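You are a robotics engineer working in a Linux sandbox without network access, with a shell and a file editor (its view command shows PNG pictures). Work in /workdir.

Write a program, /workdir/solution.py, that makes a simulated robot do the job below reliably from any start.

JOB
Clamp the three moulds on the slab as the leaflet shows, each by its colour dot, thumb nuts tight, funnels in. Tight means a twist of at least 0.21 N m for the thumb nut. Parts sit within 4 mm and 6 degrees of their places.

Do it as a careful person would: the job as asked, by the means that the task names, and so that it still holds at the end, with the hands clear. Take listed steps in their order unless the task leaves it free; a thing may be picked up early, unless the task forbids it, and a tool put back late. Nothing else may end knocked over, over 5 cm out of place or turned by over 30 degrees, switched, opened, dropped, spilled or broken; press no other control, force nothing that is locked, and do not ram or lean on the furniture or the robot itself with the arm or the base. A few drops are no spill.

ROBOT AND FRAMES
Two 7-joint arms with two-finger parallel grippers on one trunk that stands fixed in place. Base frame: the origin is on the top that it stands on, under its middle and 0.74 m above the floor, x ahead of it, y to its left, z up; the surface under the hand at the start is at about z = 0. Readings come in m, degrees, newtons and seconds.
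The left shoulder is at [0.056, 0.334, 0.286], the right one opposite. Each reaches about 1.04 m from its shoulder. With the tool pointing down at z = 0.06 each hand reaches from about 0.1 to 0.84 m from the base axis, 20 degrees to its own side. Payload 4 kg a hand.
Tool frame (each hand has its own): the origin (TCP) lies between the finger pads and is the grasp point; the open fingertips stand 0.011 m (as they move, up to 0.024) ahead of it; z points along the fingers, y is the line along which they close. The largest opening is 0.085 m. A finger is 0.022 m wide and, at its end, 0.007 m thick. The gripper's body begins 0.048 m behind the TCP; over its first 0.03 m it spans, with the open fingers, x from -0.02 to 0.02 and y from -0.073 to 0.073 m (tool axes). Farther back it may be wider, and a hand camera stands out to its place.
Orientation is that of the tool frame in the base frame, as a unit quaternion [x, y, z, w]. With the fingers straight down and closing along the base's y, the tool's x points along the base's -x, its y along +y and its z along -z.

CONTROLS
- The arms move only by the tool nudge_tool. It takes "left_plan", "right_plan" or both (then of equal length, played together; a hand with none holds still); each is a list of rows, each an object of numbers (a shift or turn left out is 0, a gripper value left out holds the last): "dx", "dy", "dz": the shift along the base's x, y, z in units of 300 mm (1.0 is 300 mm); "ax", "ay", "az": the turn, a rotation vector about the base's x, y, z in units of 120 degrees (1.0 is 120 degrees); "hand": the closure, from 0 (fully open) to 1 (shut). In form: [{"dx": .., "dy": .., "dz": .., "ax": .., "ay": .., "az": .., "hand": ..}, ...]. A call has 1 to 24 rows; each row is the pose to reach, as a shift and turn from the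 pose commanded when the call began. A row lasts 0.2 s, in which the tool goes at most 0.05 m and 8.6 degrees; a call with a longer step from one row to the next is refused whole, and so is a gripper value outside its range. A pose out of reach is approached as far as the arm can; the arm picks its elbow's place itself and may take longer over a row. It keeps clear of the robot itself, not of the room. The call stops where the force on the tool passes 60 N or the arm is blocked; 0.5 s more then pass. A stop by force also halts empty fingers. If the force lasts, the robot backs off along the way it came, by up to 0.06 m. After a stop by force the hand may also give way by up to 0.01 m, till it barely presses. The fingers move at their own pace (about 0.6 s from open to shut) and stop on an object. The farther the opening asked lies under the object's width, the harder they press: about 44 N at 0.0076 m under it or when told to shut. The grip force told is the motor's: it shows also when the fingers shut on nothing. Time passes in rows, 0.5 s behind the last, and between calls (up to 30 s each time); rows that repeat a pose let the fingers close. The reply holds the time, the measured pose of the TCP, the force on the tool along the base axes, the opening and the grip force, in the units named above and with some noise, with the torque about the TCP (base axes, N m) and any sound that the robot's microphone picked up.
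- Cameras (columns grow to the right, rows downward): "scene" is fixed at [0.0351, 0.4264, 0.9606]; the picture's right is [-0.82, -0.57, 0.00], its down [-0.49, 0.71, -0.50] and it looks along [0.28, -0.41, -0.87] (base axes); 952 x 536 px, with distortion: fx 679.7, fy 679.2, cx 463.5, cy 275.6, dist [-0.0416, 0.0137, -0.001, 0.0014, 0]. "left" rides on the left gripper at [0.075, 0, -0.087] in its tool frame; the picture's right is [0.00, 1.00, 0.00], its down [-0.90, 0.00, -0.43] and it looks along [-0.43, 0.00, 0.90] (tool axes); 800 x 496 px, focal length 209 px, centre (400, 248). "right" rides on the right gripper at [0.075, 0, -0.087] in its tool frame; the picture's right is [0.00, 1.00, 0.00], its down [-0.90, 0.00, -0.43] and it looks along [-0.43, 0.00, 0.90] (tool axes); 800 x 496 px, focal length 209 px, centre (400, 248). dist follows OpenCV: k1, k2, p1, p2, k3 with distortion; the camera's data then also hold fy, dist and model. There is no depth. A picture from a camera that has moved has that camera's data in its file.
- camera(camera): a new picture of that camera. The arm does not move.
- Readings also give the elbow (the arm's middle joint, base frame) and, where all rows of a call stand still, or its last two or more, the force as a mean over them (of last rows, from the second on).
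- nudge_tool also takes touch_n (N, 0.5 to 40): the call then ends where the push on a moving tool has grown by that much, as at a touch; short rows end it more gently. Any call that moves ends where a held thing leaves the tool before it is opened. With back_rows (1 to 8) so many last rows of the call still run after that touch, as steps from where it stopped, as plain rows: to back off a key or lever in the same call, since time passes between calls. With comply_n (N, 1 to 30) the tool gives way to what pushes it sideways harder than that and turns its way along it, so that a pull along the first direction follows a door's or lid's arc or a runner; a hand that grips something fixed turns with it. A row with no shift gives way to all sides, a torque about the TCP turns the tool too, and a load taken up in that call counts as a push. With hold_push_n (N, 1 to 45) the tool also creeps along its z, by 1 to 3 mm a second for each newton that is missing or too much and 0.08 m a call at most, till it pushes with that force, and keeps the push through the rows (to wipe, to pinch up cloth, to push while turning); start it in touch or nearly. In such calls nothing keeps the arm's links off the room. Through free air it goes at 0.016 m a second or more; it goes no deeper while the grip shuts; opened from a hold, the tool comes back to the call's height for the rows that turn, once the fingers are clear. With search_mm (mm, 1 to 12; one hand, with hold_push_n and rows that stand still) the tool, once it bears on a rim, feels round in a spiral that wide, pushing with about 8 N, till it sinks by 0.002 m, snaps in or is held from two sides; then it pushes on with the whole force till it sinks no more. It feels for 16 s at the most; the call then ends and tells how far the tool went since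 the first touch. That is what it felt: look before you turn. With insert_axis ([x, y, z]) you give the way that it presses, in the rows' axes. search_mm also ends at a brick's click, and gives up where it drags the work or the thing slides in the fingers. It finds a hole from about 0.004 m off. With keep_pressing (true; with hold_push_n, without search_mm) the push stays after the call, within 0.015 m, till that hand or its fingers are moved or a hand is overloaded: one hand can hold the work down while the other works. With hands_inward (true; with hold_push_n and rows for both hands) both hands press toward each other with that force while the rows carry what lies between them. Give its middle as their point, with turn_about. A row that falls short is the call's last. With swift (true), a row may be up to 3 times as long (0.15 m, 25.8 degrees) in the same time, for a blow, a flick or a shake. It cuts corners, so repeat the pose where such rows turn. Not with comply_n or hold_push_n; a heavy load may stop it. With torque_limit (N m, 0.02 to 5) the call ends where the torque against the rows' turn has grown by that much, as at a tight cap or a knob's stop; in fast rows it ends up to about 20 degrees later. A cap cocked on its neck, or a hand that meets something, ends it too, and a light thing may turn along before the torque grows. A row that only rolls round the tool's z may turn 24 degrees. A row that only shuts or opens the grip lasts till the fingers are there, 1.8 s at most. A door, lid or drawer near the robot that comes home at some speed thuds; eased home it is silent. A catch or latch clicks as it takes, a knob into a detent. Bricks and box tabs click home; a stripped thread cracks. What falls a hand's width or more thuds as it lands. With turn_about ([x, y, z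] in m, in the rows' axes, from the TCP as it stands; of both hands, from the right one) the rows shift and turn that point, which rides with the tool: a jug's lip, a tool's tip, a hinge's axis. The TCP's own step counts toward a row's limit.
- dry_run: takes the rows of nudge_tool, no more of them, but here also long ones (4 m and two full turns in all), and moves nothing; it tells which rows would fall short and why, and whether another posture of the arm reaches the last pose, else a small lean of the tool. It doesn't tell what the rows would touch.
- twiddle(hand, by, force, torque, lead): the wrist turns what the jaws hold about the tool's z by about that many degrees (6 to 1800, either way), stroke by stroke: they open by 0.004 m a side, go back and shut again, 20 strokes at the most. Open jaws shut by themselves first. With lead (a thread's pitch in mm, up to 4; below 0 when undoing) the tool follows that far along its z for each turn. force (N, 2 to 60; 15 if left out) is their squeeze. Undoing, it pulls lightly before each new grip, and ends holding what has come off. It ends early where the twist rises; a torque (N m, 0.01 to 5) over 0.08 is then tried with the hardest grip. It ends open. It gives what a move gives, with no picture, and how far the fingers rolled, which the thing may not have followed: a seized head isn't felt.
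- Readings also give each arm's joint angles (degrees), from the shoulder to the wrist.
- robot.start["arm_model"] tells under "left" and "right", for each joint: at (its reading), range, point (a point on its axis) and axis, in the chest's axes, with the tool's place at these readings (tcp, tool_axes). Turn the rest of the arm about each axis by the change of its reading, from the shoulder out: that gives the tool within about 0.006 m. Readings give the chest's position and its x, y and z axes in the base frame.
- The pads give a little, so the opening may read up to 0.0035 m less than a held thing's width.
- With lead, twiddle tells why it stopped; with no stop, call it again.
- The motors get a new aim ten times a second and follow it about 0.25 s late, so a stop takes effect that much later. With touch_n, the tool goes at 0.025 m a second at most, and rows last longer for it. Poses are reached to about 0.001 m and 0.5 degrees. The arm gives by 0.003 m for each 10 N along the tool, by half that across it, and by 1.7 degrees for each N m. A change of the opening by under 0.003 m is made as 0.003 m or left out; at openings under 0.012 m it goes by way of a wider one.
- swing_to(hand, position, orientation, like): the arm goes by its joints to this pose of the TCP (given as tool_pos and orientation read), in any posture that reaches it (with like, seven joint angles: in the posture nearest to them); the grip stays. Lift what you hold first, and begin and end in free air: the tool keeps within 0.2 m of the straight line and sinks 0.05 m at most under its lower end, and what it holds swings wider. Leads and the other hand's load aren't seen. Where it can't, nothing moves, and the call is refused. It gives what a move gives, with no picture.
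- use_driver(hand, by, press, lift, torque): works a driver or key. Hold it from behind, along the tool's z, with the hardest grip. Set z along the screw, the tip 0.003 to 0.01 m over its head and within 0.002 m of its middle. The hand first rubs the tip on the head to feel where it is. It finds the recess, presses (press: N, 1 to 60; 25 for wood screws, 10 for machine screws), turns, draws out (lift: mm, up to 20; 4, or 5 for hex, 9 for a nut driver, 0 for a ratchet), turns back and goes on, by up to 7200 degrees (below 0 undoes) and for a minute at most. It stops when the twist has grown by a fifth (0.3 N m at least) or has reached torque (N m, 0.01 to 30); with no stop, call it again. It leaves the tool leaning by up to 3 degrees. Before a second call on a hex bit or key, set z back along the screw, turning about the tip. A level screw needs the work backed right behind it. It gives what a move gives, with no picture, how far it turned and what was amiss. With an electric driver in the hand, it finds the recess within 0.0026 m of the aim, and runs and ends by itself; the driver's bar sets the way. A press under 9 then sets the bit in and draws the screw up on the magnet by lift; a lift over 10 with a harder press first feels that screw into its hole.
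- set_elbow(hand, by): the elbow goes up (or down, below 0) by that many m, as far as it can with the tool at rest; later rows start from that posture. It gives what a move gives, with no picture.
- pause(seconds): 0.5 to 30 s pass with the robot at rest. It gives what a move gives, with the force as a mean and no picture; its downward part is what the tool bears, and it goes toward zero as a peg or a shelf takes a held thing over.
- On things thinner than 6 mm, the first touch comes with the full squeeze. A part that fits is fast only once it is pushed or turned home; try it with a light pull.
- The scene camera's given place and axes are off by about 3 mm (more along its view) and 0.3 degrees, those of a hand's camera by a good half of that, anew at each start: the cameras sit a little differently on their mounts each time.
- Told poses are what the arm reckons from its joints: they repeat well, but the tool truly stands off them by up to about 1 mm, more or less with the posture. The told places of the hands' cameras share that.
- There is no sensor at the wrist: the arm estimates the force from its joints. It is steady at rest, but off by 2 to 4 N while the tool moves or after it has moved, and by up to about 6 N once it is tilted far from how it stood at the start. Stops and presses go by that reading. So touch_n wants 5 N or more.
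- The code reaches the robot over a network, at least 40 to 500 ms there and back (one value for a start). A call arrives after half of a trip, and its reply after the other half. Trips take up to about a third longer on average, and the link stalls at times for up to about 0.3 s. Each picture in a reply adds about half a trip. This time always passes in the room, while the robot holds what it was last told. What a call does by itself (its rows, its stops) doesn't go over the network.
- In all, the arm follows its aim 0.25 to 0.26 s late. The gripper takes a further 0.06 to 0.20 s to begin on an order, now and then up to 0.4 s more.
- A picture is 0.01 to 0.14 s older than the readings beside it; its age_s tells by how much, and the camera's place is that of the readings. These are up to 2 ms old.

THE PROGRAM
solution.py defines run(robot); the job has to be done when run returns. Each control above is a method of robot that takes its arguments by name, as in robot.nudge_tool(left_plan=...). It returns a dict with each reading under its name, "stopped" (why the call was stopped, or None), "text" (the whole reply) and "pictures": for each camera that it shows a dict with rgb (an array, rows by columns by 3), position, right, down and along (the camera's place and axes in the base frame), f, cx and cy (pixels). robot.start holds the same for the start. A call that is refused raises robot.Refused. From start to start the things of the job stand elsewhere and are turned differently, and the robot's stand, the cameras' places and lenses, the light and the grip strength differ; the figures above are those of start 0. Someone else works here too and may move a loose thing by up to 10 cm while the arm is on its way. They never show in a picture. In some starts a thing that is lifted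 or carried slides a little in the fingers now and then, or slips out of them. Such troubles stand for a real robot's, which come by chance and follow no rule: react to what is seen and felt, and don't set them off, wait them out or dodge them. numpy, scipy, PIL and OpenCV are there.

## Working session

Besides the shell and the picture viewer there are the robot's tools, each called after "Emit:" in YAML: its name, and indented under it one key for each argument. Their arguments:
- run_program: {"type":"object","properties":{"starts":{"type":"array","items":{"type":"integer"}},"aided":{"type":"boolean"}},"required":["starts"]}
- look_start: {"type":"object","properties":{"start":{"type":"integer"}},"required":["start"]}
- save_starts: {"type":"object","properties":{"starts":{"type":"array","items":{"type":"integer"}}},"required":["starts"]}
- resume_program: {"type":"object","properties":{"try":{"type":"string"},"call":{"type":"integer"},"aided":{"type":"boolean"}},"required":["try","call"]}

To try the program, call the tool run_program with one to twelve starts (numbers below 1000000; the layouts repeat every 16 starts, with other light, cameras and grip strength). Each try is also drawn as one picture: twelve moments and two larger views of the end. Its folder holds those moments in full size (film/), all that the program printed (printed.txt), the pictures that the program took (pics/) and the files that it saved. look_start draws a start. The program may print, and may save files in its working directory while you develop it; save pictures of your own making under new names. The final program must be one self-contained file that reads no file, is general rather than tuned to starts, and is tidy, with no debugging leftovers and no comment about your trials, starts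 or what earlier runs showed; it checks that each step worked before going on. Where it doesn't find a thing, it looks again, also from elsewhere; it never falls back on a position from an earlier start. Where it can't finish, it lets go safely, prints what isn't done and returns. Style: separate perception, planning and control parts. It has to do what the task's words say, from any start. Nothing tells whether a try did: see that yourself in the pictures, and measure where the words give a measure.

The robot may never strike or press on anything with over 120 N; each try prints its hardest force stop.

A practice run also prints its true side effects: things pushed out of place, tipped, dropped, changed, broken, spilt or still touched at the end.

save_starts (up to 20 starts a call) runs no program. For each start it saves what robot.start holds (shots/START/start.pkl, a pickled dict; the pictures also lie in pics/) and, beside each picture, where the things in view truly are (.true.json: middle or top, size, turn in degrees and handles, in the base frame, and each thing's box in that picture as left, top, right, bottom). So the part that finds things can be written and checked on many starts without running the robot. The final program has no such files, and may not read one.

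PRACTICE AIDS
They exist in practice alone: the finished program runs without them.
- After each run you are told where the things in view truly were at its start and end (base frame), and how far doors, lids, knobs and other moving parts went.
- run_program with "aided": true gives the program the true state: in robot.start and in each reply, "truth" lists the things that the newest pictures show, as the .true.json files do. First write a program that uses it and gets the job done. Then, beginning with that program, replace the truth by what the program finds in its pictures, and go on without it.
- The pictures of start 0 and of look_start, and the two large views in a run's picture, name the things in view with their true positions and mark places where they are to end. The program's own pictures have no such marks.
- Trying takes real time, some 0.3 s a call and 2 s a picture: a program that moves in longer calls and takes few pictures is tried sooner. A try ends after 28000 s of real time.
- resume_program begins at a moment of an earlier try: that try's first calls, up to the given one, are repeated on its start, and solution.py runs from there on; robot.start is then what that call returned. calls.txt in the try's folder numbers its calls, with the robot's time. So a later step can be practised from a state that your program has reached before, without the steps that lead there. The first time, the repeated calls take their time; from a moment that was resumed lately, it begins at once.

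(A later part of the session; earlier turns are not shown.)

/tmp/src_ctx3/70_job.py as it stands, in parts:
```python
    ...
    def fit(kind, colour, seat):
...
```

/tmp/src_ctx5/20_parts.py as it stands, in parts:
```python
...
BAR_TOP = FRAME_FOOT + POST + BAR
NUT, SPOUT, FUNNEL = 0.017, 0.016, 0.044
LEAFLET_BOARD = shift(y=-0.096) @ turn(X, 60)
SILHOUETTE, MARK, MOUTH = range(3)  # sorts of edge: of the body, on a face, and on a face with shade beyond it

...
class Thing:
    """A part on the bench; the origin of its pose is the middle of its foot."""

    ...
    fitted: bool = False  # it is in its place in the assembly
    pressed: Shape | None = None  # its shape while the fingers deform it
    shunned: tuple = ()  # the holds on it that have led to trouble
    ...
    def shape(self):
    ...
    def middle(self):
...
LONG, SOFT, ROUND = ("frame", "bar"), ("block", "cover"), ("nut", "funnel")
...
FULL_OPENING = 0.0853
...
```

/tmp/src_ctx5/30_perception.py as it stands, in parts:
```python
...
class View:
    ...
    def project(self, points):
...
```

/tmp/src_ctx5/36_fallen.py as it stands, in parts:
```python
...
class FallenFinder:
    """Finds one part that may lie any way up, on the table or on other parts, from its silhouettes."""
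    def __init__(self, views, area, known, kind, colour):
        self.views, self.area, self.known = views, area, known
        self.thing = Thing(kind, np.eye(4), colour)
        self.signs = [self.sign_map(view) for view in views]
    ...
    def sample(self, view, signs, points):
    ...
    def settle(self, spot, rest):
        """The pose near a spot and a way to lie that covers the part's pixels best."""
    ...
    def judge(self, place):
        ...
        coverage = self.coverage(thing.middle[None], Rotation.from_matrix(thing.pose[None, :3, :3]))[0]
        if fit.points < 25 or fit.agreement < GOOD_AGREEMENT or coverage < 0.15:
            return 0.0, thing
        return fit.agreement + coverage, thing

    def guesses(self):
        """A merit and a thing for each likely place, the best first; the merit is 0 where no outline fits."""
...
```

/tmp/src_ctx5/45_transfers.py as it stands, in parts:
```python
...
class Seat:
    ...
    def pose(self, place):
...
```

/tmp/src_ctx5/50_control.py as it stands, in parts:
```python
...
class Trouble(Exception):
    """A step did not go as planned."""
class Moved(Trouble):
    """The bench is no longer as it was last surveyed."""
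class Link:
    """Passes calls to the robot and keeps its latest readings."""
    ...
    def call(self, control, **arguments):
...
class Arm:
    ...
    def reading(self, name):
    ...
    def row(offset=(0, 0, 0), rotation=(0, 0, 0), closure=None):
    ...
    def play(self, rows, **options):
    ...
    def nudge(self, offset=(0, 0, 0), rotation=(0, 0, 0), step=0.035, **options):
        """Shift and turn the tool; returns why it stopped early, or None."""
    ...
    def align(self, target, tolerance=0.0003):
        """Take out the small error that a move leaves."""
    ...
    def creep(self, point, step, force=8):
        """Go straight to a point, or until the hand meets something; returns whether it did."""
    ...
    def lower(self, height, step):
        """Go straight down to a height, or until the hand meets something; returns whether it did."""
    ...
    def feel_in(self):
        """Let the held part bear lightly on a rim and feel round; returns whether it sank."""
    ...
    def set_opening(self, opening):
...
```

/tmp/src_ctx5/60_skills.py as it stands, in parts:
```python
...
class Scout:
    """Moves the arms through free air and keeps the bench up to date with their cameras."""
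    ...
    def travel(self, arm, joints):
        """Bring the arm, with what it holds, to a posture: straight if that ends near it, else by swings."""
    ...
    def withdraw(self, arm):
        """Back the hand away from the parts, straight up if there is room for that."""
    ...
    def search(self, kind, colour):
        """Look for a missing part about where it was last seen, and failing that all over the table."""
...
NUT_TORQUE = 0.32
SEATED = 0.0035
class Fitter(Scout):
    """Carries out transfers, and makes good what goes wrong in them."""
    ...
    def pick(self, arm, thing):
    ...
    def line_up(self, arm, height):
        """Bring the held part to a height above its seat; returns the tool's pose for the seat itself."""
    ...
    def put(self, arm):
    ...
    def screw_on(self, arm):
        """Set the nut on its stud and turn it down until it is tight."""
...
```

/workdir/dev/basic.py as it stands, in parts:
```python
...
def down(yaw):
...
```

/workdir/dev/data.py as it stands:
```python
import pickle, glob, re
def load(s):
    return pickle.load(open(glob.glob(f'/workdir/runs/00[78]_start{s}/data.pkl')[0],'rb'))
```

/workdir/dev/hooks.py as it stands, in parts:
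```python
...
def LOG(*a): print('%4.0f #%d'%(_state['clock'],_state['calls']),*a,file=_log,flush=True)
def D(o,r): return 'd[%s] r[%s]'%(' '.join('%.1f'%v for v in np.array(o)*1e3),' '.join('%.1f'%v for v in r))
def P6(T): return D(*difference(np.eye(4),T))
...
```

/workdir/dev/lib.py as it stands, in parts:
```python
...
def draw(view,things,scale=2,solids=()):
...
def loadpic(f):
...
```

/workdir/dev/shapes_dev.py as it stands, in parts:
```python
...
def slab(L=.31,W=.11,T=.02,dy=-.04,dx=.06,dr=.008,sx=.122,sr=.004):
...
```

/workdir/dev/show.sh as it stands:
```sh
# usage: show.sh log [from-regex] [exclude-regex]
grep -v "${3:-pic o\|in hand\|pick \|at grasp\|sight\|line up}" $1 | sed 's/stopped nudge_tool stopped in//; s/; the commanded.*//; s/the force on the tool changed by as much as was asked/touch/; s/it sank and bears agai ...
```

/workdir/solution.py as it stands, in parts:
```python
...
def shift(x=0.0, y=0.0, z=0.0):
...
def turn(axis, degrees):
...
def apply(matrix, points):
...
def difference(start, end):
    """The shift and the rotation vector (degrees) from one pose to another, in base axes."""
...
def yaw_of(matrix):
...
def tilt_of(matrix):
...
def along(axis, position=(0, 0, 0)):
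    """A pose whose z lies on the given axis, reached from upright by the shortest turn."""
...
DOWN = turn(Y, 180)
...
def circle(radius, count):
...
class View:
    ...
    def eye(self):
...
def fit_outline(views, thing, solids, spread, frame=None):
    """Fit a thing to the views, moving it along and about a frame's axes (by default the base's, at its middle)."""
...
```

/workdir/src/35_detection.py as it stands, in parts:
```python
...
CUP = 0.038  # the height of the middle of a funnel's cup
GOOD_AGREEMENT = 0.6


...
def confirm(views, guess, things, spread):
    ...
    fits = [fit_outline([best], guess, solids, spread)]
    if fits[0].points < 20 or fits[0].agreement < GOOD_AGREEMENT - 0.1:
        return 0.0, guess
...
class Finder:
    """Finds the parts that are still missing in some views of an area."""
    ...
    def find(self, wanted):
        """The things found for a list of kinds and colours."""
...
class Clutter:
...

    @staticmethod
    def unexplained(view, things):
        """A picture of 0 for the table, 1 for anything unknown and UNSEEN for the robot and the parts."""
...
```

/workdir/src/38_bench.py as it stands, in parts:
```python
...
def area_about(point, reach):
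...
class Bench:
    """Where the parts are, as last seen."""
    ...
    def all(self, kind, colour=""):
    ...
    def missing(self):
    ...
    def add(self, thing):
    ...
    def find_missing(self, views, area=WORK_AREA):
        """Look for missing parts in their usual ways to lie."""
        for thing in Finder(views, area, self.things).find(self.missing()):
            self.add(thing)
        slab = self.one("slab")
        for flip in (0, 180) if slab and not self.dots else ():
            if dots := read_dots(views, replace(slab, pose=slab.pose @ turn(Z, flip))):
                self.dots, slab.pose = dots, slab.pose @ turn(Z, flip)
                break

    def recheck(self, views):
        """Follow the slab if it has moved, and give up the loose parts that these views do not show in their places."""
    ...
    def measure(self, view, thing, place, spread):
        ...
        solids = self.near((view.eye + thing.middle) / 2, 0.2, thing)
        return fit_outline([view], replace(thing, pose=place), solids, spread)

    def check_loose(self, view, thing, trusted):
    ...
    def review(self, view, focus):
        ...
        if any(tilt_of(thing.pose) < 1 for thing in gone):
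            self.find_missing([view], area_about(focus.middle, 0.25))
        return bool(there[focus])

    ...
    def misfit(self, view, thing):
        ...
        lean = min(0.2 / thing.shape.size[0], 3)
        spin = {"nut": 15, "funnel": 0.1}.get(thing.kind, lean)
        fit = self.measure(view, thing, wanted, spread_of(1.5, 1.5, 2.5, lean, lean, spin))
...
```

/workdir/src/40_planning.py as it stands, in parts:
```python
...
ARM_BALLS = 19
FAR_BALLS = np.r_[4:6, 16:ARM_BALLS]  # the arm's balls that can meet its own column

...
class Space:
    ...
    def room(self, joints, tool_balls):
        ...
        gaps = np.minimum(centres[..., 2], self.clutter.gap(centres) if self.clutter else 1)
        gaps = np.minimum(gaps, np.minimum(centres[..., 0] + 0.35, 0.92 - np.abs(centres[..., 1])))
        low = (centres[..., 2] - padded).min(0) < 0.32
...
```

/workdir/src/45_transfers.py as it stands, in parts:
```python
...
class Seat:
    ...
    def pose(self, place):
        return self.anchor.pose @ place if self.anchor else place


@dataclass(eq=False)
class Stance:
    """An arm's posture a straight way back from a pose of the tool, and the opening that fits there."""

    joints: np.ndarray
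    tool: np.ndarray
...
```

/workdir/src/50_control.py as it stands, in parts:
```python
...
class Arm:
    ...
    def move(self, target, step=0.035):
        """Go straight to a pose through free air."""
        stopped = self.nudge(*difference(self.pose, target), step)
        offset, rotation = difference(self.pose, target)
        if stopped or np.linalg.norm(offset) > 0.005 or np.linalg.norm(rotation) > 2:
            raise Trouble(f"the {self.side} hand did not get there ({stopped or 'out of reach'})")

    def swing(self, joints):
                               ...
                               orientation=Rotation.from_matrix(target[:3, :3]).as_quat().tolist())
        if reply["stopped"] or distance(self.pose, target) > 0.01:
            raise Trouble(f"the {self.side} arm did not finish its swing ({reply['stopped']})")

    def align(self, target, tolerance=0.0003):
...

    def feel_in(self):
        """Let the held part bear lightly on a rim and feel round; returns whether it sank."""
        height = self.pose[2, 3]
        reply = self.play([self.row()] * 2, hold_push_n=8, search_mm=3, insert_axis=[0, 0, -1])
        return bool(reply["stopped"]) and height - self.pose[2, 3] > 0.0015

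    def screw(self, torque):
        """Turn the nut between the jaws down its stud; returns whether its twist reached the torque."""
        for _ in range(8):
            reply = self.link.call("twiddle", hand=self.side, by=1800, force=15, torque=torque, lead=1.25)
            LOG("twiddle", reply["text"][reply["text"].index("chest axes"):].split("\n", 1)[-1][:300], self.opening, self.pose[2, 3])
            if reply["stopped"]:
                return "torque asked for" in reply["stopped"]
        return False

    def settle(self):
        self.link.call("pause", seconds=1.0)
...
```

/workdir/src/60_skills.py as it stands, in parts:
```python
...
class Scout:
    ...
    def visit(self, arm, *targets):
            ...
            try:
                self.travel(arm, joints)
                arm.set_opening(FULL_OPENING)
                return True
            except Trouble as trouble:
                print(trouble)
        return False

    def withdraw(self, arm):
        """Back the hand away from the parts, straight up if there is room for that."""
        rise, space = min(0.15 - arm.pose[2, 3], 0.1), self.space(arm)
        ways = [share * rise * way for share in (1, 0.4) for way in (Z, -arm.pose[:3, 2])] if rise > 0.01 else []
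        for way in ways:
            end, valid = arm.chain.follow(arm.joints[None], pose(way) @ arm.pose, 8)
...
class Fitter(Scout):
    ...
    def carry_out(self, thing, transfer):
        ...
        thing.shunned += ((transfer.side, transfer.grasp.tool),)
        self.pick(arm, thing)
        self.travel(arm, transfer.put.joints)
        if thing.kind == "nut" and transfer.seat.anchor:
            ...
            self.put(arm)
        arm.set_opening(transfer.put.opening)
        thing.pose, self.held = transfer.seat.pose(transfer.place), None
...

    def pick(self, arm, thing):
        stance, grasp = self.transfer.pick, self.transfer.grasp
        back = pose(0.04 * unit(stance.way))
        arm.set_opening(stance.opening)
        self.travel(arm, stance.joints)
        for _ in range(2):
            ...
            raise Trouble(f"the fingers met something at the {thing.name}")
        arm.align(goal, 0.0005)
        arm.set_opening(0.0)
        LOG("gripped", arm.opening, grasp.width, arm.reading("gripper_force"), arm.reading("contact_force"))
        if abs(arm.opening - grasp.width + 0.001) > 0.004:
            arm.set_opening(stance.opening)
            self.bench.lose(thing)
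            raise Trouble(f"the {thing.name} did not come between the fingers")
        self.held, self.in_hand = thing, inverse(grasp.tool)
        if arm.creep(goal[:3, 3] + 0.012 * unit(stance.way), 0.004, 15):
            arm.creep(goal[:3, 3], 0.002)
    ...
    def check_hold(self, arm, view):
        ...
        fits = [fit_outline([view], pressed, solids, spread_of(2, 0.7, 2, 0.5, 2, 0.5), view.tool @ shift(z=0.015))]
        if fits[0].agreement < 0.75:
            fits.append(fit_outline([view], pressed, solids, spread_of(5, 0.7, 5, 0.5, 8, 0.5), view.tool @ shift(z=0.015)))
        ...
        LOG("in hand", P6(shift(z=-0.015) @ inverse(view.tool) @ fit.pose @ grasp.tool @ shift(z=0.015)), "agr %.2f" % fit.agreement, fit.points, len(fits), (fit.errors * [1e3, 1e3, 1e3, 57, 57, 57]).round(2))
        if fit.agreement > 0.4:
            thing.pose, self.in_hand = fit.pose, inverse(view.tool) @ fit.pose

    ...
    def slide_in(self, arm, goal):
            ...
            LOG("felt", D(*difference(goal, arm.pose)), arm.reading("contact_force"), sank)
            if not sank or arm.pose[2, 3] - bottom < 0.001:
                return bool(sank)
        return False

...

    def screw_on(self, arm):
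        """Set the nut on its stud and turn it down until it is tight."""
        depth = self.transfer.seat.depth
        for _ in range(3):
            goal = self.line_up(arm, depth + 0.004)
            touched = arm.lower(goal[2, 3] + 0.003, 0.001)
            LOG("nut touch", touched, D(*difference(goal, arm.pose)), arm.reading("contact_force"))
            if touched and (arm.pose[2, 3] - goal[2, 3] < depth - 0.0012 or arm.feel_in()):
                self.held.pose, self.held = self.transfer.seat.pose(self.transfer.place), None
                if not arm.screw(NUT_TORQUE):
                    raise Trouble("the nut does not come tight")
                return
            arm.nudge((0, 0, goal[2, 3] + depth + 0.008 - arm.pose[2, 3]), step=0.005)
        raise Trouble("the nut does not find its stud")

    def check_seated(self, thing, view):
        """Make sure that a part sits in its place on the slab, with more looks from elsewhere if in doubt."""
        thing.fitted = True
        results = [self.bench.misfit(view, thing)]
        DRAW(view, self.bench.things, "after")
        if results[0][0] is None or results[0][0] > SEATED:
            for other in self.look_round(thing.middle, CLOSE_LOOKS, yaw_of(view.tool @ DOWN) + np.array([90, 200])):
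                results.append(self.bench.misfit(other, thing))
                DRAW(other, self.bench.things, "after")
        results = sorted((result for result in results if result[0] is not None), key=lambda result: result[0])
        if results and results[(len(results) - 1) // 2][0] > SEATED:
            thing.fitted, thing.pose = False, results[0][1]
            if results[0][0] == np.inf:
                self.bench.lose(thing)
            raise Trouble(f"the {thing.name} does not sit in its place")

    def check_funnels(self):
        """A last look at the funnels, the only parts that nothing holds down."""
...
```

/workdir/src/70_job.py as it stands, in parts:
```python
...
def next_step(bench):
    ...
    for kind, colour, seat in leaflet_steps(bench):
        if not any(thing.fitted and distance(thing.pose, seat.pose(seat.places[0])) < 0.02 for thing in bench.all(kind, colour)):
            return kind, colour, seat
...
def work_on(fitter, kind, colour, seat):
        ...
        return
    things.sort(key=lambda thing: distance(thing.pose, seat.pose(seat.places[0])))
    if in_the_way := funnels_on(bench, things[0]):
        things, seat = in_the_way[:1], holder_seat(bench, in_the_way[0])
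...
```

View /tmp/w/c.png

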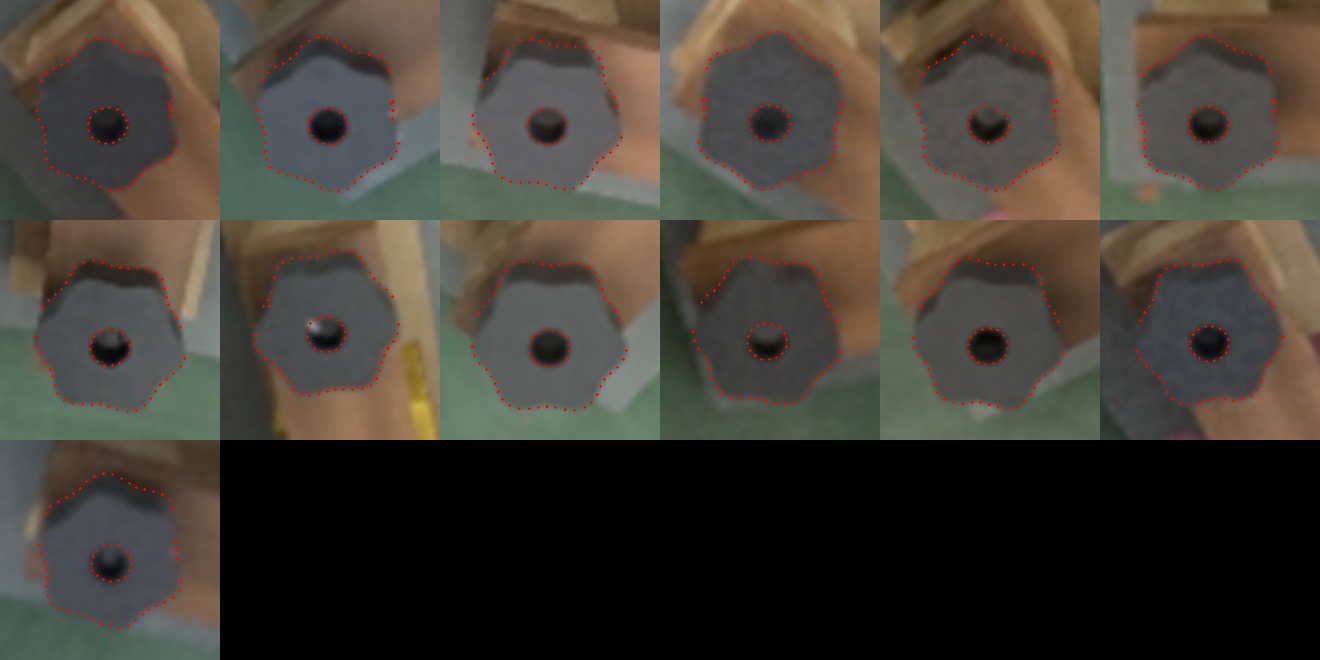

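```bash
cd /workdir; python3 - <<'E'
def sub(f,a,b):
    s=open(f).read(); assert s.count(a)==1,(f,a,s.count(a)); open(f,'w').write(s.replace(a,b))
def cut(f,a,b,new):
    s=open(f).read(); i=s.index(a); j=s.index(b,i); open(f,'w').write(s[:i]+new+s[j:])
sub('src/20_parts.py','''    pressed: Shape | None = None''','''    studied: bool = False  # its pose comes from close looks from several sides
    pressed: Shape | None = None''')
sub('src/35_detection.py','GOOD_AGREEMENT = 0.6\n','POOR_AGREEMENT, GOOD_AGREEMENT, CLOSE_AGREEMENT = 0.5, 0.6, 0.8\n')
for f in('src/35_detection.py','src/38_bench.py'):
    s=open(f).read(); open(f,'w').write(s.replace('GOOD_AGREEMENT - 0.1','POOR_AGREEMENT'))
f='src/38_bench.py'
sub(f,'''        for thing in Finder(views, area, self.things).find(self.missing()):
            self.add(thing)
''','''        found = Finder(views, area, self.things).find(self.missing())
        for thing in found:
            self.add(thing)
''')
sub(f,'''        """Look for missing parts in their usual ways to lie."""''','''        """Look for missing parts in their usual ways to lie; returns those found."""''')
sub(f,'''                self.dots, slab.pose = dots, slab.pose @ turn(Z, flip)
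                break
''','''                self.dots, slab.pose = dots, slab.pose @ turn(Z, flip)
                break
        return found
''')
sub(f,'''        return fit_outline([view], replace(thing, pose=place), solids, spread)
''','''        starts = [place @ turn(Z, spin) for spin in ((0, 20, 40) if thing.kind == "nut" else (0,))]
        return max((fit_outline([view], replace(thing, pose=start), solids, spread) for start in starts), key=lambda fit: fit.agreement)
''')
sub(f,'''        if fit.agreement < POOR_AGREEMENT:
            return False
        if trusted or (fit.agreement > 0.8 and''','''        LOG("loose", thing.name, "%.2f" % fit.agreement, fit.points, round(tilt_of(fit.pose))) if trusted else None
        if fit.agreement < (CLOSE_AGREEMENT if trusted and thing.kind in ROUND and not thing.studied else POOR_AGREEMENT):
            return False
        if trusted or (fit.agreement > CLOSE_AGREEMENT and''')
sub(f,'''            self.find_missing([view], area_about(focus.middle, 0.25))
''','''            for thing in self.find_missing([view], area_about(focus.middle, 0.25)):
                if thing in self.things and self.check_loose(view, thing, True) is False and thing in self.things:
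                    self.lose(thing)
''')
sub(f,'''        spin = {"nut": 15, "funnel": 0.1}''','''        spin = {"nut": 8, "funnel": 0.1}''')
sub(f,'''        if fit.points < 20 or fit.agreement < POOR_AGREEMENT:''','''        if fit.points < 20 or fit.agreement < (CLOSE_AGREEMENT if thing.kind in ROUND else POOR_AGREEMENT):''')

f='src/36_fallen.py'
sub(f,'''        self.thing = Thing(kind, np.eye(4), colour)''','''        self.thing = Thing(kind, np.eye(4), colour, studied=True)''')
sub(f,'''        if fit.points < 25 or fit.agreement < GOOD_AGREEMENT or coverage < 0.15:
            return 0.0, thing
        return fit.agreement + coverage, thing
''','''        if fit.points < 25 or fit.agreement < GOOD_AGREEMENT or coverage < 0.15 or self.overspill(thing) > 0.2:
            return 0.0, thing
        return fit.agreement + coverage, thing

    def overspill(self, thing):
        """Above zero if the part's colour goes on all round it, as on some larger thing."""
        ring = circle(np.linalg.norm(thing.shape.size) / 2 + 0.002, 32)
        return np.mean([self.sample(view, signs, apply(along(view.eye - thing.middle, thing.middle), ring)[None])
                        for view, signs in zip(self.views, self.signs)])
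''')

f='src/40_planning.py'
sub(f,'''FAR_BALLS = np.r_''','''SHOULDER_BALLS = [0, 1, 6]  # the arm's balls that hardly move
FAR_BALLS = np.r_''')
sub(f,'''        gaps = np.minimum(gaps, np.minimum(centres[..., 0] + 0.35''','''        gaps[:, SHOULDER_BALLS] = 1
        gaps = np.minimum(gaps, np.minimum(centres[..., 0] + 0.35''')

f='src/45_transfers.py'
sub(f,'''        return self.anchor.pose @ place if self.anchor else place
''','''        return self.anchor.pose @ place if self.anchor else place

    def distance(self, thing):
        return distance(thing.pose, self.pose(self.places[0]))

    def bears(self, thing):
        return self.anchor is not None and self.distance(thing) < 0.015
''')

f='src/50_control.py'
sub(f,'''        stopped = self.nudge(*difference(self.pose, target), step)
        offset, rotation = difference(self.pose, target)
        if stopped or np.linalg.norm(offset) > 0.005 or np.linalg.norm(rotation) > 2:
            raise Trouble(f"the {self.side} hand did not get there ({stopped or 'out of reach'})")
''','''        self.check_arrival(target, self.nudge(*difference(self.pose, target), step), 0.005)

    def check_arrival(self, target, stopped, tolerance):
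        if stopped:
            raise Moved(f"the {self.side} arm met something ({stopped})")
        offset, rotation = difference(self.pose, target)
        if np.linalg.norm(offset) > tolerance or np.linalg.norm(rotation) > 400 * tolerance:
            raise Trouble(f"the {self.side} hand did not get there")
''')
sub(f,'''        if reply["stopped"] or distance(self.pose, target) > 0.01:
            raise Trouble(f"the {self.side} arm did not finish its swing ({reply['stopped']})")
''','''        self.check_arrival(target, reply["stopped"], 0.01)
''')
cut(f,'    def feel_in(self):','    def settle(self):','''    def feel_in(self):
        """Let the held part bear lightly on a rim and feel round; returns whether it went in."""
        height = self.pose[2, 3]
        reply = self.play([self.row()] * 2, hold_push_n=8, search_mm=3, insert_axis=[0, 0, -1])
        return "it sank" in (reply["stopped"] or "") or height - self.pose[2, 3] > 0.0015

    def twiddle(self, degrees, torque):
        """Turn the nut between the jaws; returns whether its twist reached the torque, and how far it went down."""
        reply = self.link.call("twiddle", hand=self.side, by=degrees, force=15, torque=torque, lead=1000 * LEAD)
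        LOG("twiddle", reply.get("fingers rolled"), self.opening, P6(self.pose))
        return "torque asked for" in (reply["stopped"] or ""), reply.get("fingers rolled", 0) / 360 * LEAD

''')
sub('src/20_parts.py','''NUT, SPOUT, FUNNEL = 0.017, 0.016, 0.044
''','''NUT, SPOUT, FUNNEL = 0.017, 0.016, 0.044
LEAD, THREAD = 0.00125, 0.0076  # how far a nut goes down in one turn, and in all
''')

f='src/60_skills.py'
sub(f,'''            try:
                self.travel(arm, joints)
                arm.set_opening(FULL_OPENING)
                return True
            except Trouble as trouble:
                print(trouble)
        return False
''','''            try:
                self.travel(arm, joints)
                arm.set_opening(FULL_OPENING)
                return True
            except Moved:
                self.withdraw(arm)
                break
            except Trouble as trouble:
                LOG("visit", trouble)
                continue
        return False
''')
cut(f,'''        self.pick(arm, thing)
        self.travel(arm, transfer.put.joints)''','        arm.set_opening(transfer.put.opening)','''        to_screw = thing.kind == "nut" and transfer.seat.anchor
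        self.reach(arm, thing)
        if to_screw and transfer.seat.bears(thing):
            self.tighten(arm, thing)
        else:
            self.lift(arm, thing)
            self.travel(arm, transfer.put.joints)
            (self.screw_on if to_screw else self.put)(arm)
''')
sub(f,'''    def pick(self, arm, thing):
        stance, grasp''','''    def reach(self, arm, thing):
        """Bring the open fingers round a part."""
        stance, grasp''')
cut(f,'''        arm.align(goal, 0.0005)
        arm.set_opening(0.0)''','            arm.set_opening(stance.opening)\n            self.bench.lose','''        arm.align(goal, 0.0005)

    def lift(self, arm, thing):
        """Grip the part between the fingers and take it from its place."""
        stance, grasp, goal = self.transfer.pick, self.transfer.grasp, arm.pose
        arm.set_opening(0.0)
        LOG("gripped", arm.opening, grasp.width, arm.reading("gripper_force"), arm.reading("contact_force"))
        if not self.grips(arm, thing):
''')
sub(f,'''    @staticmethod
    def keeping_spin''','''    def grips(self, arm, thing):
        """Whether the fingers stand as far apart as they should with the part between them."""
        least, most = {"nut": (-0.003, 0.0025), "funnel": (-0.003, 0.001)}.get(thing.kind, (-0.005, 0.002))
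        return least < arm.opening - self.transfer.grasp.width < most

    @staticmethod
    def keeping_spin''')
sub(f,'''        if abs(arm.opening - grasp.width + 0.001) > 0.004:
            raise Trouble(f"the {thing.name} is not in the fingers")''','''        if not self.grips(arm, thing):
            raise Trouble(f"the {thing.name} is not in the fingers")''')
sub(f,'''        if fits[0].agreement < 0.75:''','''        if fits[0].agreement < CLOSE_AGREEMENT:''')
sub(f,'''        if fit.agreement > 0.4:
''','''        if thing.kind == "funnel" and fit.agreement < GOOD_AGREEMENT:
            raise Trouble("the funnel is askew in the fingers")
        if fit.agreement > 0.4:
''')
sub(f,'''            if not sank or arm.pose[2, 3] - bottom < 0.001:
                return bool(sank)
''','''            if not sank or arm.pose[2, 3] - bottom < 0.001:
                return arm.pose[2, 3] - bottom < slack
''')
cut(f,'    def screw_on(self, arm):','    def check_seated','''    def screw_on(self, arm):
        """Set the nut on its stud and turn it down until it is tight."""
        nut, depth = self.held, self.transfer.seat.depth
        for _ in range(3):
            bottom = self.line_up(arm, depth + 0.004)[2, 3]
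            arm.lower(bottom - 0.002, 0.001)
            LOG("nut touch", round(1e3 * (arm.pose[2, 3] - bottom), 1), arm.reading("contact_force"))
            is_on = arm.pose[2, 3] < bottom + depth - 0.0012 or arm.feel_in()
            if not is_on and arm.creep(arm.pose[:3, 3] + 0.007 * Z, 0.001, 7):  # the thread holds it after all
                is_on = arm.lower(bottom - 0.002, 0.001)
            if is_on:
                height = self.transfer.seat.pose(self.transfer.place)[2, 3] + THREAD
                nut.pose, self.held = shift(*(arm.pose @ self.in_hand)[:2, 3], height), None
                self.tighten(arm, nut)
                return
        raise Trouble("the nut does not find its stud")

    def tighten(self, arm, nut):
        """Turn a nut down its stud in bouts, between which the open fingers are set square round it again."""
        grasp, bottom = self.transfer.grasp, self.transfer.seat.pose(self.transfer.place)[2, 3]
        for bout in range(8):
            is_tight, sunk = arm.twiddle(1800 if bout else 30, NUT_TORQUE)
            if is_tight and bout:
                return
            nut.pose[2, 3] = max(nut.pose[2, 3] - sunk, bottom)
            arm.set_opening(max(arm.opening, grasp.width + 0.008))
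            square = pose(nut.pose[:3, 3] + grasp.tool[2, 3] * Z) @ turn(Z, yaw_of(arm.pose @ DOWN)) @ DOWN
            LOG("square", D(*difference(arm.pose, square)))
            arm.nudge(*difference(arm.pose, square), 0.002, touch_n=8)
        raise Trouble("the nut does not come tight")

''')
sub(f,'''        if results and results[(len(results) - 1) // 2][0] > SEATED:
            thing.fitted, thing.pose = False, results[0][1]
            if results[0][0] == np.inf:
                self.bench.lose(thing)
''','''        results = results or [(np.inf, thing.pose)]
        if results[(len(results) - 1) // 2][0] > SEATED:
            thing.fitted, thing.pose = False, results[0][1]
            if results[0][0] == np.inf:
                self.bench.lose(thing)
''')
f='src/70_job.py'
sub(f,'''thing.fitted and distance(thing.pose, seat.pose(seat.places[0])) < 0.02 for''','''thing.fitted and seat.bears(thing) for''')
sub(f,'''    things.sort(key=lambda thing: distance(thing.pose, seat.pose(seat.places[0])))
''','''    things = [thing for thing in things if seat.bears(thing)] or sorted(things, key=seat.distance)
''')
E
cat >> dev/hooks.py <<'E'
def DUMP(f,tag):
    _state['n']+=1; c=f.bench.clutter
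    _pickle.dump(dict(things=[(t.kind,t.pose,t.colour,t.fitted) for t in f.bench.things],heights=c and c.heights,table=c and c.table,joints={s:a.joints for s,a in f.arms.items()},openings={s:a.opening for s,a in f.arms.items()},
        parks=f.parks,held=f.held and f.bench.things.index(f.held) if f.held in f.bench.things else None,in_hand=f.in_hand,dots=f.bench.dots,model=f.arms['left'].link.robot.start.get('arm_model'),chest=f.arms['left'].link.robot.start['chest position'],tag=tag),open('s%03d.pkl'%_state['n'],'wb'))
    LOG('  state s%03d'%_state['n'],tag if isinstance(tag,str) else tag[0])
_travel=Scout.travel
def _t(self,arm,joints):
    try: return _travel(self,arm,joints)
    except Trouble as e: DUMP(self,(str(e)[:40],arm.side,joints,_state.get('swing'))); raise
Scout.travel=_t
_plan=Fitter.plan
def _p(self,things,seat):
    try: return _plan(self,things,seat)
    except Trouble as e: DUMP(self,str(e)); raise
Fitter.plan=_p
_c2=Link.call
def _c3(self,control,**a):
    if control=='swing_to': _state['swing']=(self.readings[a['hand']+'_joint angles'],a)
    return _c2(self,control,**a)
Link.call=_c3
E
bash build.sh; python3 dev/lint.py solution.py | grep -v "unused local"
cat > /tmp/w/k1.py <<'E'
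exec(open('/workdir/dev/lib.py').read())
for r in sorted(glob.glob('/workdir/runs/01[4-9]_start*')):
    L=open(r+'/log.txt').read().split('\n'); out=[]
    for i,l in enumerate(L):
        if re.search(r' pick (nut|funnel)',l):
            kind=l.split()[3]; pic=L[i-1].split()[-1]; v,things=loadpic(r+'/'+pic+'.pkl'); b=Bench(); b.things=things
            t=min(b.all(kind),key=lambda t:np.linalg.norm(t.middle-apply(v.tool,0.06*Z))); rec=[]; LOG=lambda *a:rec.append(a)
            b.check_loose(v,t,True); out+=['%s%s:%s'%(kind[0],a[4],a[2])+('*'+pic if float(a[2])<.85 else '') for a in rec if a[0]=='loose']
    print(r[-3:],*out)
E
sed -i '1a import re' /tmp/w/k1.py; python3 /tmp/w/k1.py
```

```text
never used: ['run']
self/arm/bench attrs not defined: ['CARRY_HEIGHT', 'CELL', 'LEVELS', 'STEP', 'TALLEST']
192 f0:1.00 f0:1.00 f61:0.99 f63:0.99 n0:1.00 n0:0.91 n0:0.98 n0:0.97 n1:1.00 n1:0.98 n2:0.95 n1:0.95
193 f76:0.97 f79:0.91 n0:1.00 n0:0.88 n0:1.00 n0:0.98 n0:1.00 n0:0.94 n0:0.98 n0:0.86
194
195
197 n0:0.95 n0:0.95 n0:1.00 n0:1.00 n0:0.97 n0:0.98 n0:1.00 n0:0.94 f0:1.00 f0:1.00 f0:1.00 f0:1.00 f0:1.00 f0:0.95
199 n0:1.00 n0:0.98 n0:0.98 n0:0.88Traceback (most recent call last):
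  File "/tmp/w/k1.py", line 8, in <module>
    t=min(b.all(kind),key=lambda t:np.linalg.norm(t.middle-apply(v.tool,0.06*Z))); rec=[]; LOG=lambda *a:rec.append(a)
ValueError: min() iterable argument is empty
```

```bash
cd /workdir; sed -i 's/            t=min(b.all(kind)/            if not b.all(kind): continue\n            t=min(b.all(kind)/' /tmp/w/k1.py; python3 /tmp/w/k1.py; bash dev/show.sh runs/014_start206/log.txt "^1[1-9][0-9][0-9] " "sight\|line up" | head -70
```

```text
192 f0:1.00 f0:1.00 f61:0.99 f63:0.99 n0:1.00 n0:0.91 n0:0.98 n0:0.97 n1:1.00 n1:0.98 n2:0.95 n1:0.95
193 f76:0.97 f79:0.91 n0:1.00 n0:0.88 n0:1.00 n0:0.98 n0:1.00 n0:0.94 n0:0.98 n0:0.86
194
195
197 n0:0.95 n0:0.95 n0:1.00 n0:1.00 n0:0.97 n0:0.98 n0:1.00 n0:0.94 f0:1.00 f0:1.00 f0:1.00 f0:1.00 f0:1.00 f0:0.95
199 n0:1.00 n0:0.98 n0:0.98 n0:0.88
201 n0:0.38*o068
202 f0:0.98 f0:0.99 f0:0.98 f0:0.99 f2:1.00 f2:0.97 n0:0.98 n0:0.89 n0:0.95 n0:0.94 f0:1.00 f0:1.00 f0:0.97 f0:0.95 f0:0.96 f0:0.94
203 f0:0.98 f0:0.99 n0:0.98 n0:1.00 n0:1.00 n0:0.98 f65:0.85 f65:0.99 f0:0.96 f0:0.97 f66:0.95 f65:0.98 f63:0.97 f65:0.94
205 n0:1.00 n0:0.98
206 f0:0.98 f0:0.99 n0:0.95 n0:1.00 n0:1.00 n0:1.00 f0:0.95 f0:0.89 f64:0.54*o065 f55:0.48*o066 f49:0.68*o067 f41:0.69*o068 f26:0.80*o069 f35:0.67*o070 f32:0.67*o071 f11:0.50*o077 f5:0.60*o078 f0:0.95 f0:0.99
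207 f0:0.99 f0:0.99 f0:0.93 f0:0.95 n0:1.00 n0:0.98 n0:0.81*o055 n0:0.81*o056 n0:0.98 n0:0.91 f0:0.89 f0:0.90 f0:0.98 f0:0.99 f0:0.97 f0:0.98
1105 #439 lowered d[-0.2 0.1 0.6] r[-0.1 -0.4 0.4] [-0.4, -2.2, 6.5]
1108 #442 after: funnel 1.00 50 d[-0.5 0.3 2.7] r[-0.9 -1.1 -0.0]
1108 #442   pic o064
1108 #442 === transfer funnel right 3.6 True lean 34 30
1119 #445   pic o065
1119 #445 pick funnel True d[-2.8 -6.0 2.8] r[2.7 -3.0 6.6]
1121 #447   pic o066
1121 #447 pick funnel True d[-4.1 -6.5 6.9] r[6.7 -3.0 6.8]
1128 #452    row 10 (right): touch
1128 #452 TROUBLE the fingers met something at the funnel
1135 #454 === transfer funnel left 5.3 True lean 34 30
1153 #459   pic o067
1153 #459 pick funnel True d[0.5 6.3 2.1] r[5.4 8.1 -11.0]
1153 #459 TROUBLE the funnel is not where it was
1158 #461 === transfer funnel left 2.8 True lean 37 15
1164 #463   pic o068
1164 #463 pick funnel True d[2.7 -1.8 4.3] r[8.8 2.3 -3.9]
1166 #465   pic o069
1166 #465 pick funnel True d[2.0 -2.4 9.7] r[17.4 0.5 -2.5]
1166 #465 TROUBLE the funnel is not where it was
1208 #486 stock: missing [] ['pink', 'blue', 'yellow']
1208 #486 === transfer funnel left 2.4 True lean 20 15
1223 #490   pic o070
1223 #490 pick funnel True d[-0.1 0.0 -1.8] r[-1.3 -0.1 0.2]
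1226 #492   pic o071
1226 #492 pick funnel True d[-0.1 0.1 -2.8] r[-2.2 -1.0 0.9]
1239 #502 gripped 0.036 0.036 34.4 [-0.4, -1.1, 0.8]
1242 #505 in hand d[2.4 -0.0 0.5] r[0.0 5.6 0.0] agr 0.51 43 2 [3.75 0.37 3.17 0.49 5.81 0.5 ]
1247 #508 in hand d[0.9 -0.2 -0.5] r[0.0 5.6 0.0] agr 0.62 29 2 [1.13 0.35 1.16 0.5  1.95 0.5 ]
1247 #508   pic o072
1252 #512 in hand d[0.4 -0.8 0.6] r[0.0 5.9 0.0] agr 0.63 35 2
1252 #512   pic o073
1260 #517    row 4 (left): touch
1260 #517 lowered d[-0.4 -0.1 6.7] r[-0.2 -0.2 -0.1] [-1.1, -2.3, 0.9]
1268 #518    row 2 (left): sank
1268 #518 felt d[1.0 0.5 -0.6] r[0.2 -0.6 1.6] [-0.4, -0.6, 2.1] True
1271 #521 after: funnel 0.46 50 d[2.0 2.3 -3.0] r[-4.0 4.4 0.0]
1271 #521   pic o074
1289 #526 after: funnel 0.60 65 d[1.2 -2.8 2.8] r[3.0 3.1 0.0] [1.05 0.5  1.05 1.67 1.89 0.1 ]
1289 #526   pic o075
1289 #526 after: funnel 0.91 58 d[4.0 -3.1 -0.8] r[5.7 7.1 -0.0]
1289 #526   pic o076
1289 #526 TROUBLE the funnel does not sit in its place
1291 #527 === transfer funnel left 0.4 True lean 4 0
1298 #530   pic o077
1298 #530 pick funnel True d[10.2 -2.1 -2.9] r[1.5 2.8 0.1]
1299 #532   pic o078
1299 #532 pick funnel True d[7.4 -2.3 -4.3] r[1.6 1.6 -0.0]
1312 #542 gripped 0.0383 0.036 35.6 [1.1, -1.9, 0.7]
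1315 #545 in hand d[-0.3 0.5 0.9] r[-0.1 -1.5 -0.0] agr 0.87 45 1
1316 #547 in hand d[-0.4 0.5 1.2] r[-0.0 -2.0 -0.0] agr 0.82 45 1
1316 #547   pic o079
1320 #550 in hand d[0.6 1.3 0.9] r[-0.1 -2.1 -0.0] agr 0.77 43 1
1320 #550   pic o080
1329 #556 lowered d[-0.2 0.3 0.0] r[0.3 -0.1 -0.1] [-0.5, -1.3, 5.1]
1333 #559 after: funnel 0.80 50 d[1.3 0.4 -2.5] r[-0.7 1.0 -0.0]
1333 #559   pic o081
1333 #559 === transfer funnel right 0.6 True lean 0 0
1356 #564   pic o082
1356 #564 pick funnel True d[-0.1 -1.2 0.0] r[0.0 0.0 0.0]
1358 #566   pic o083
1358 #566 pick funnel True d[-0.4 -0.4 0.0] r[0.0 0.0 0.0]
1370 #576 gripped 0.036 0.036 34.7 [0.9, -1.3, -0.4]
1373 #579 in hand d[-0.2 -0.2 -0.3] r[0.1 -0.5 0.0] agr 0.91 34 1
1377 #581 in hand d[-0.0 -0.3 -0.3] r[0.1 -1.2 0.0] agr 0.97 33 1
1377 #581   pic o084
1381 #584 in hand d[0.0 -0.3 -0.3] r[0.3 -1.3 0.0] agr 0.94 34 1
1381 #584   pic o085
1391 #590 lowered d[0.7 0.5 0.4] r[-0.1 -0.1 -0.0] [-0.1, -2.1, 4.9]
1394 #593 after: funnel 0.98 50 d[0.0 0.0 3.0] r[-0.3 -1.2 0.0]
```

```bash
cd /workdir; cat > /tmp/w/k2.py <<'E'
exec(open('/workdir/dev/lib.py').read())
r='/workdir/runs/014_start206/'; rows=[]
for pics in (('o065','o067','o070'),('o074','o075','o076')):
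    L=[loadpic(r+p+'.pkl') for p in pics]; vs=[v for v,_ in L]; things=L[-1][1]
    t=min([t for t in things if t.kind=='funnel'],key=lambda t:np.linalg.norm(t.middle-apply(L[0][0].tool,0.06*Z)))
    known=[x for x in things if x is not t]
    F=FallenFinder(vs,area_about(t.middle,0.09),known,'funnel','')
    g=F.guesses(); print([(round(m,2),x.middle.round(3),round(tilt_of(x.pose)),round(F.overspill(x),2)) for m,x in g])
    ims=[]
    for v in vs:
        u=((v.project(g[0][1].middle[None])[0]+.5)*4).astype(int); im=np.pad(draw(v,[g[0][1]],4),((250,250),(250,250),(0,0))); ims.append(im[u[1]:u[1]+500,u[0]:u[0]+500])
    rows.append(np.hstack(ims))
cv2.imwrite('/tmp/w/c.png',np.vstack(rows))
E
python3 /tmp/w/k2.py
```

```text
[(np.float64(1.67), array([ 0.414, -0.232,  0.046]), 146, np.float32(-0.74))]
[(np.float64(1.59), array([0.204, 0.078, 0.092]), 65, np.float32(-0.58))]
```

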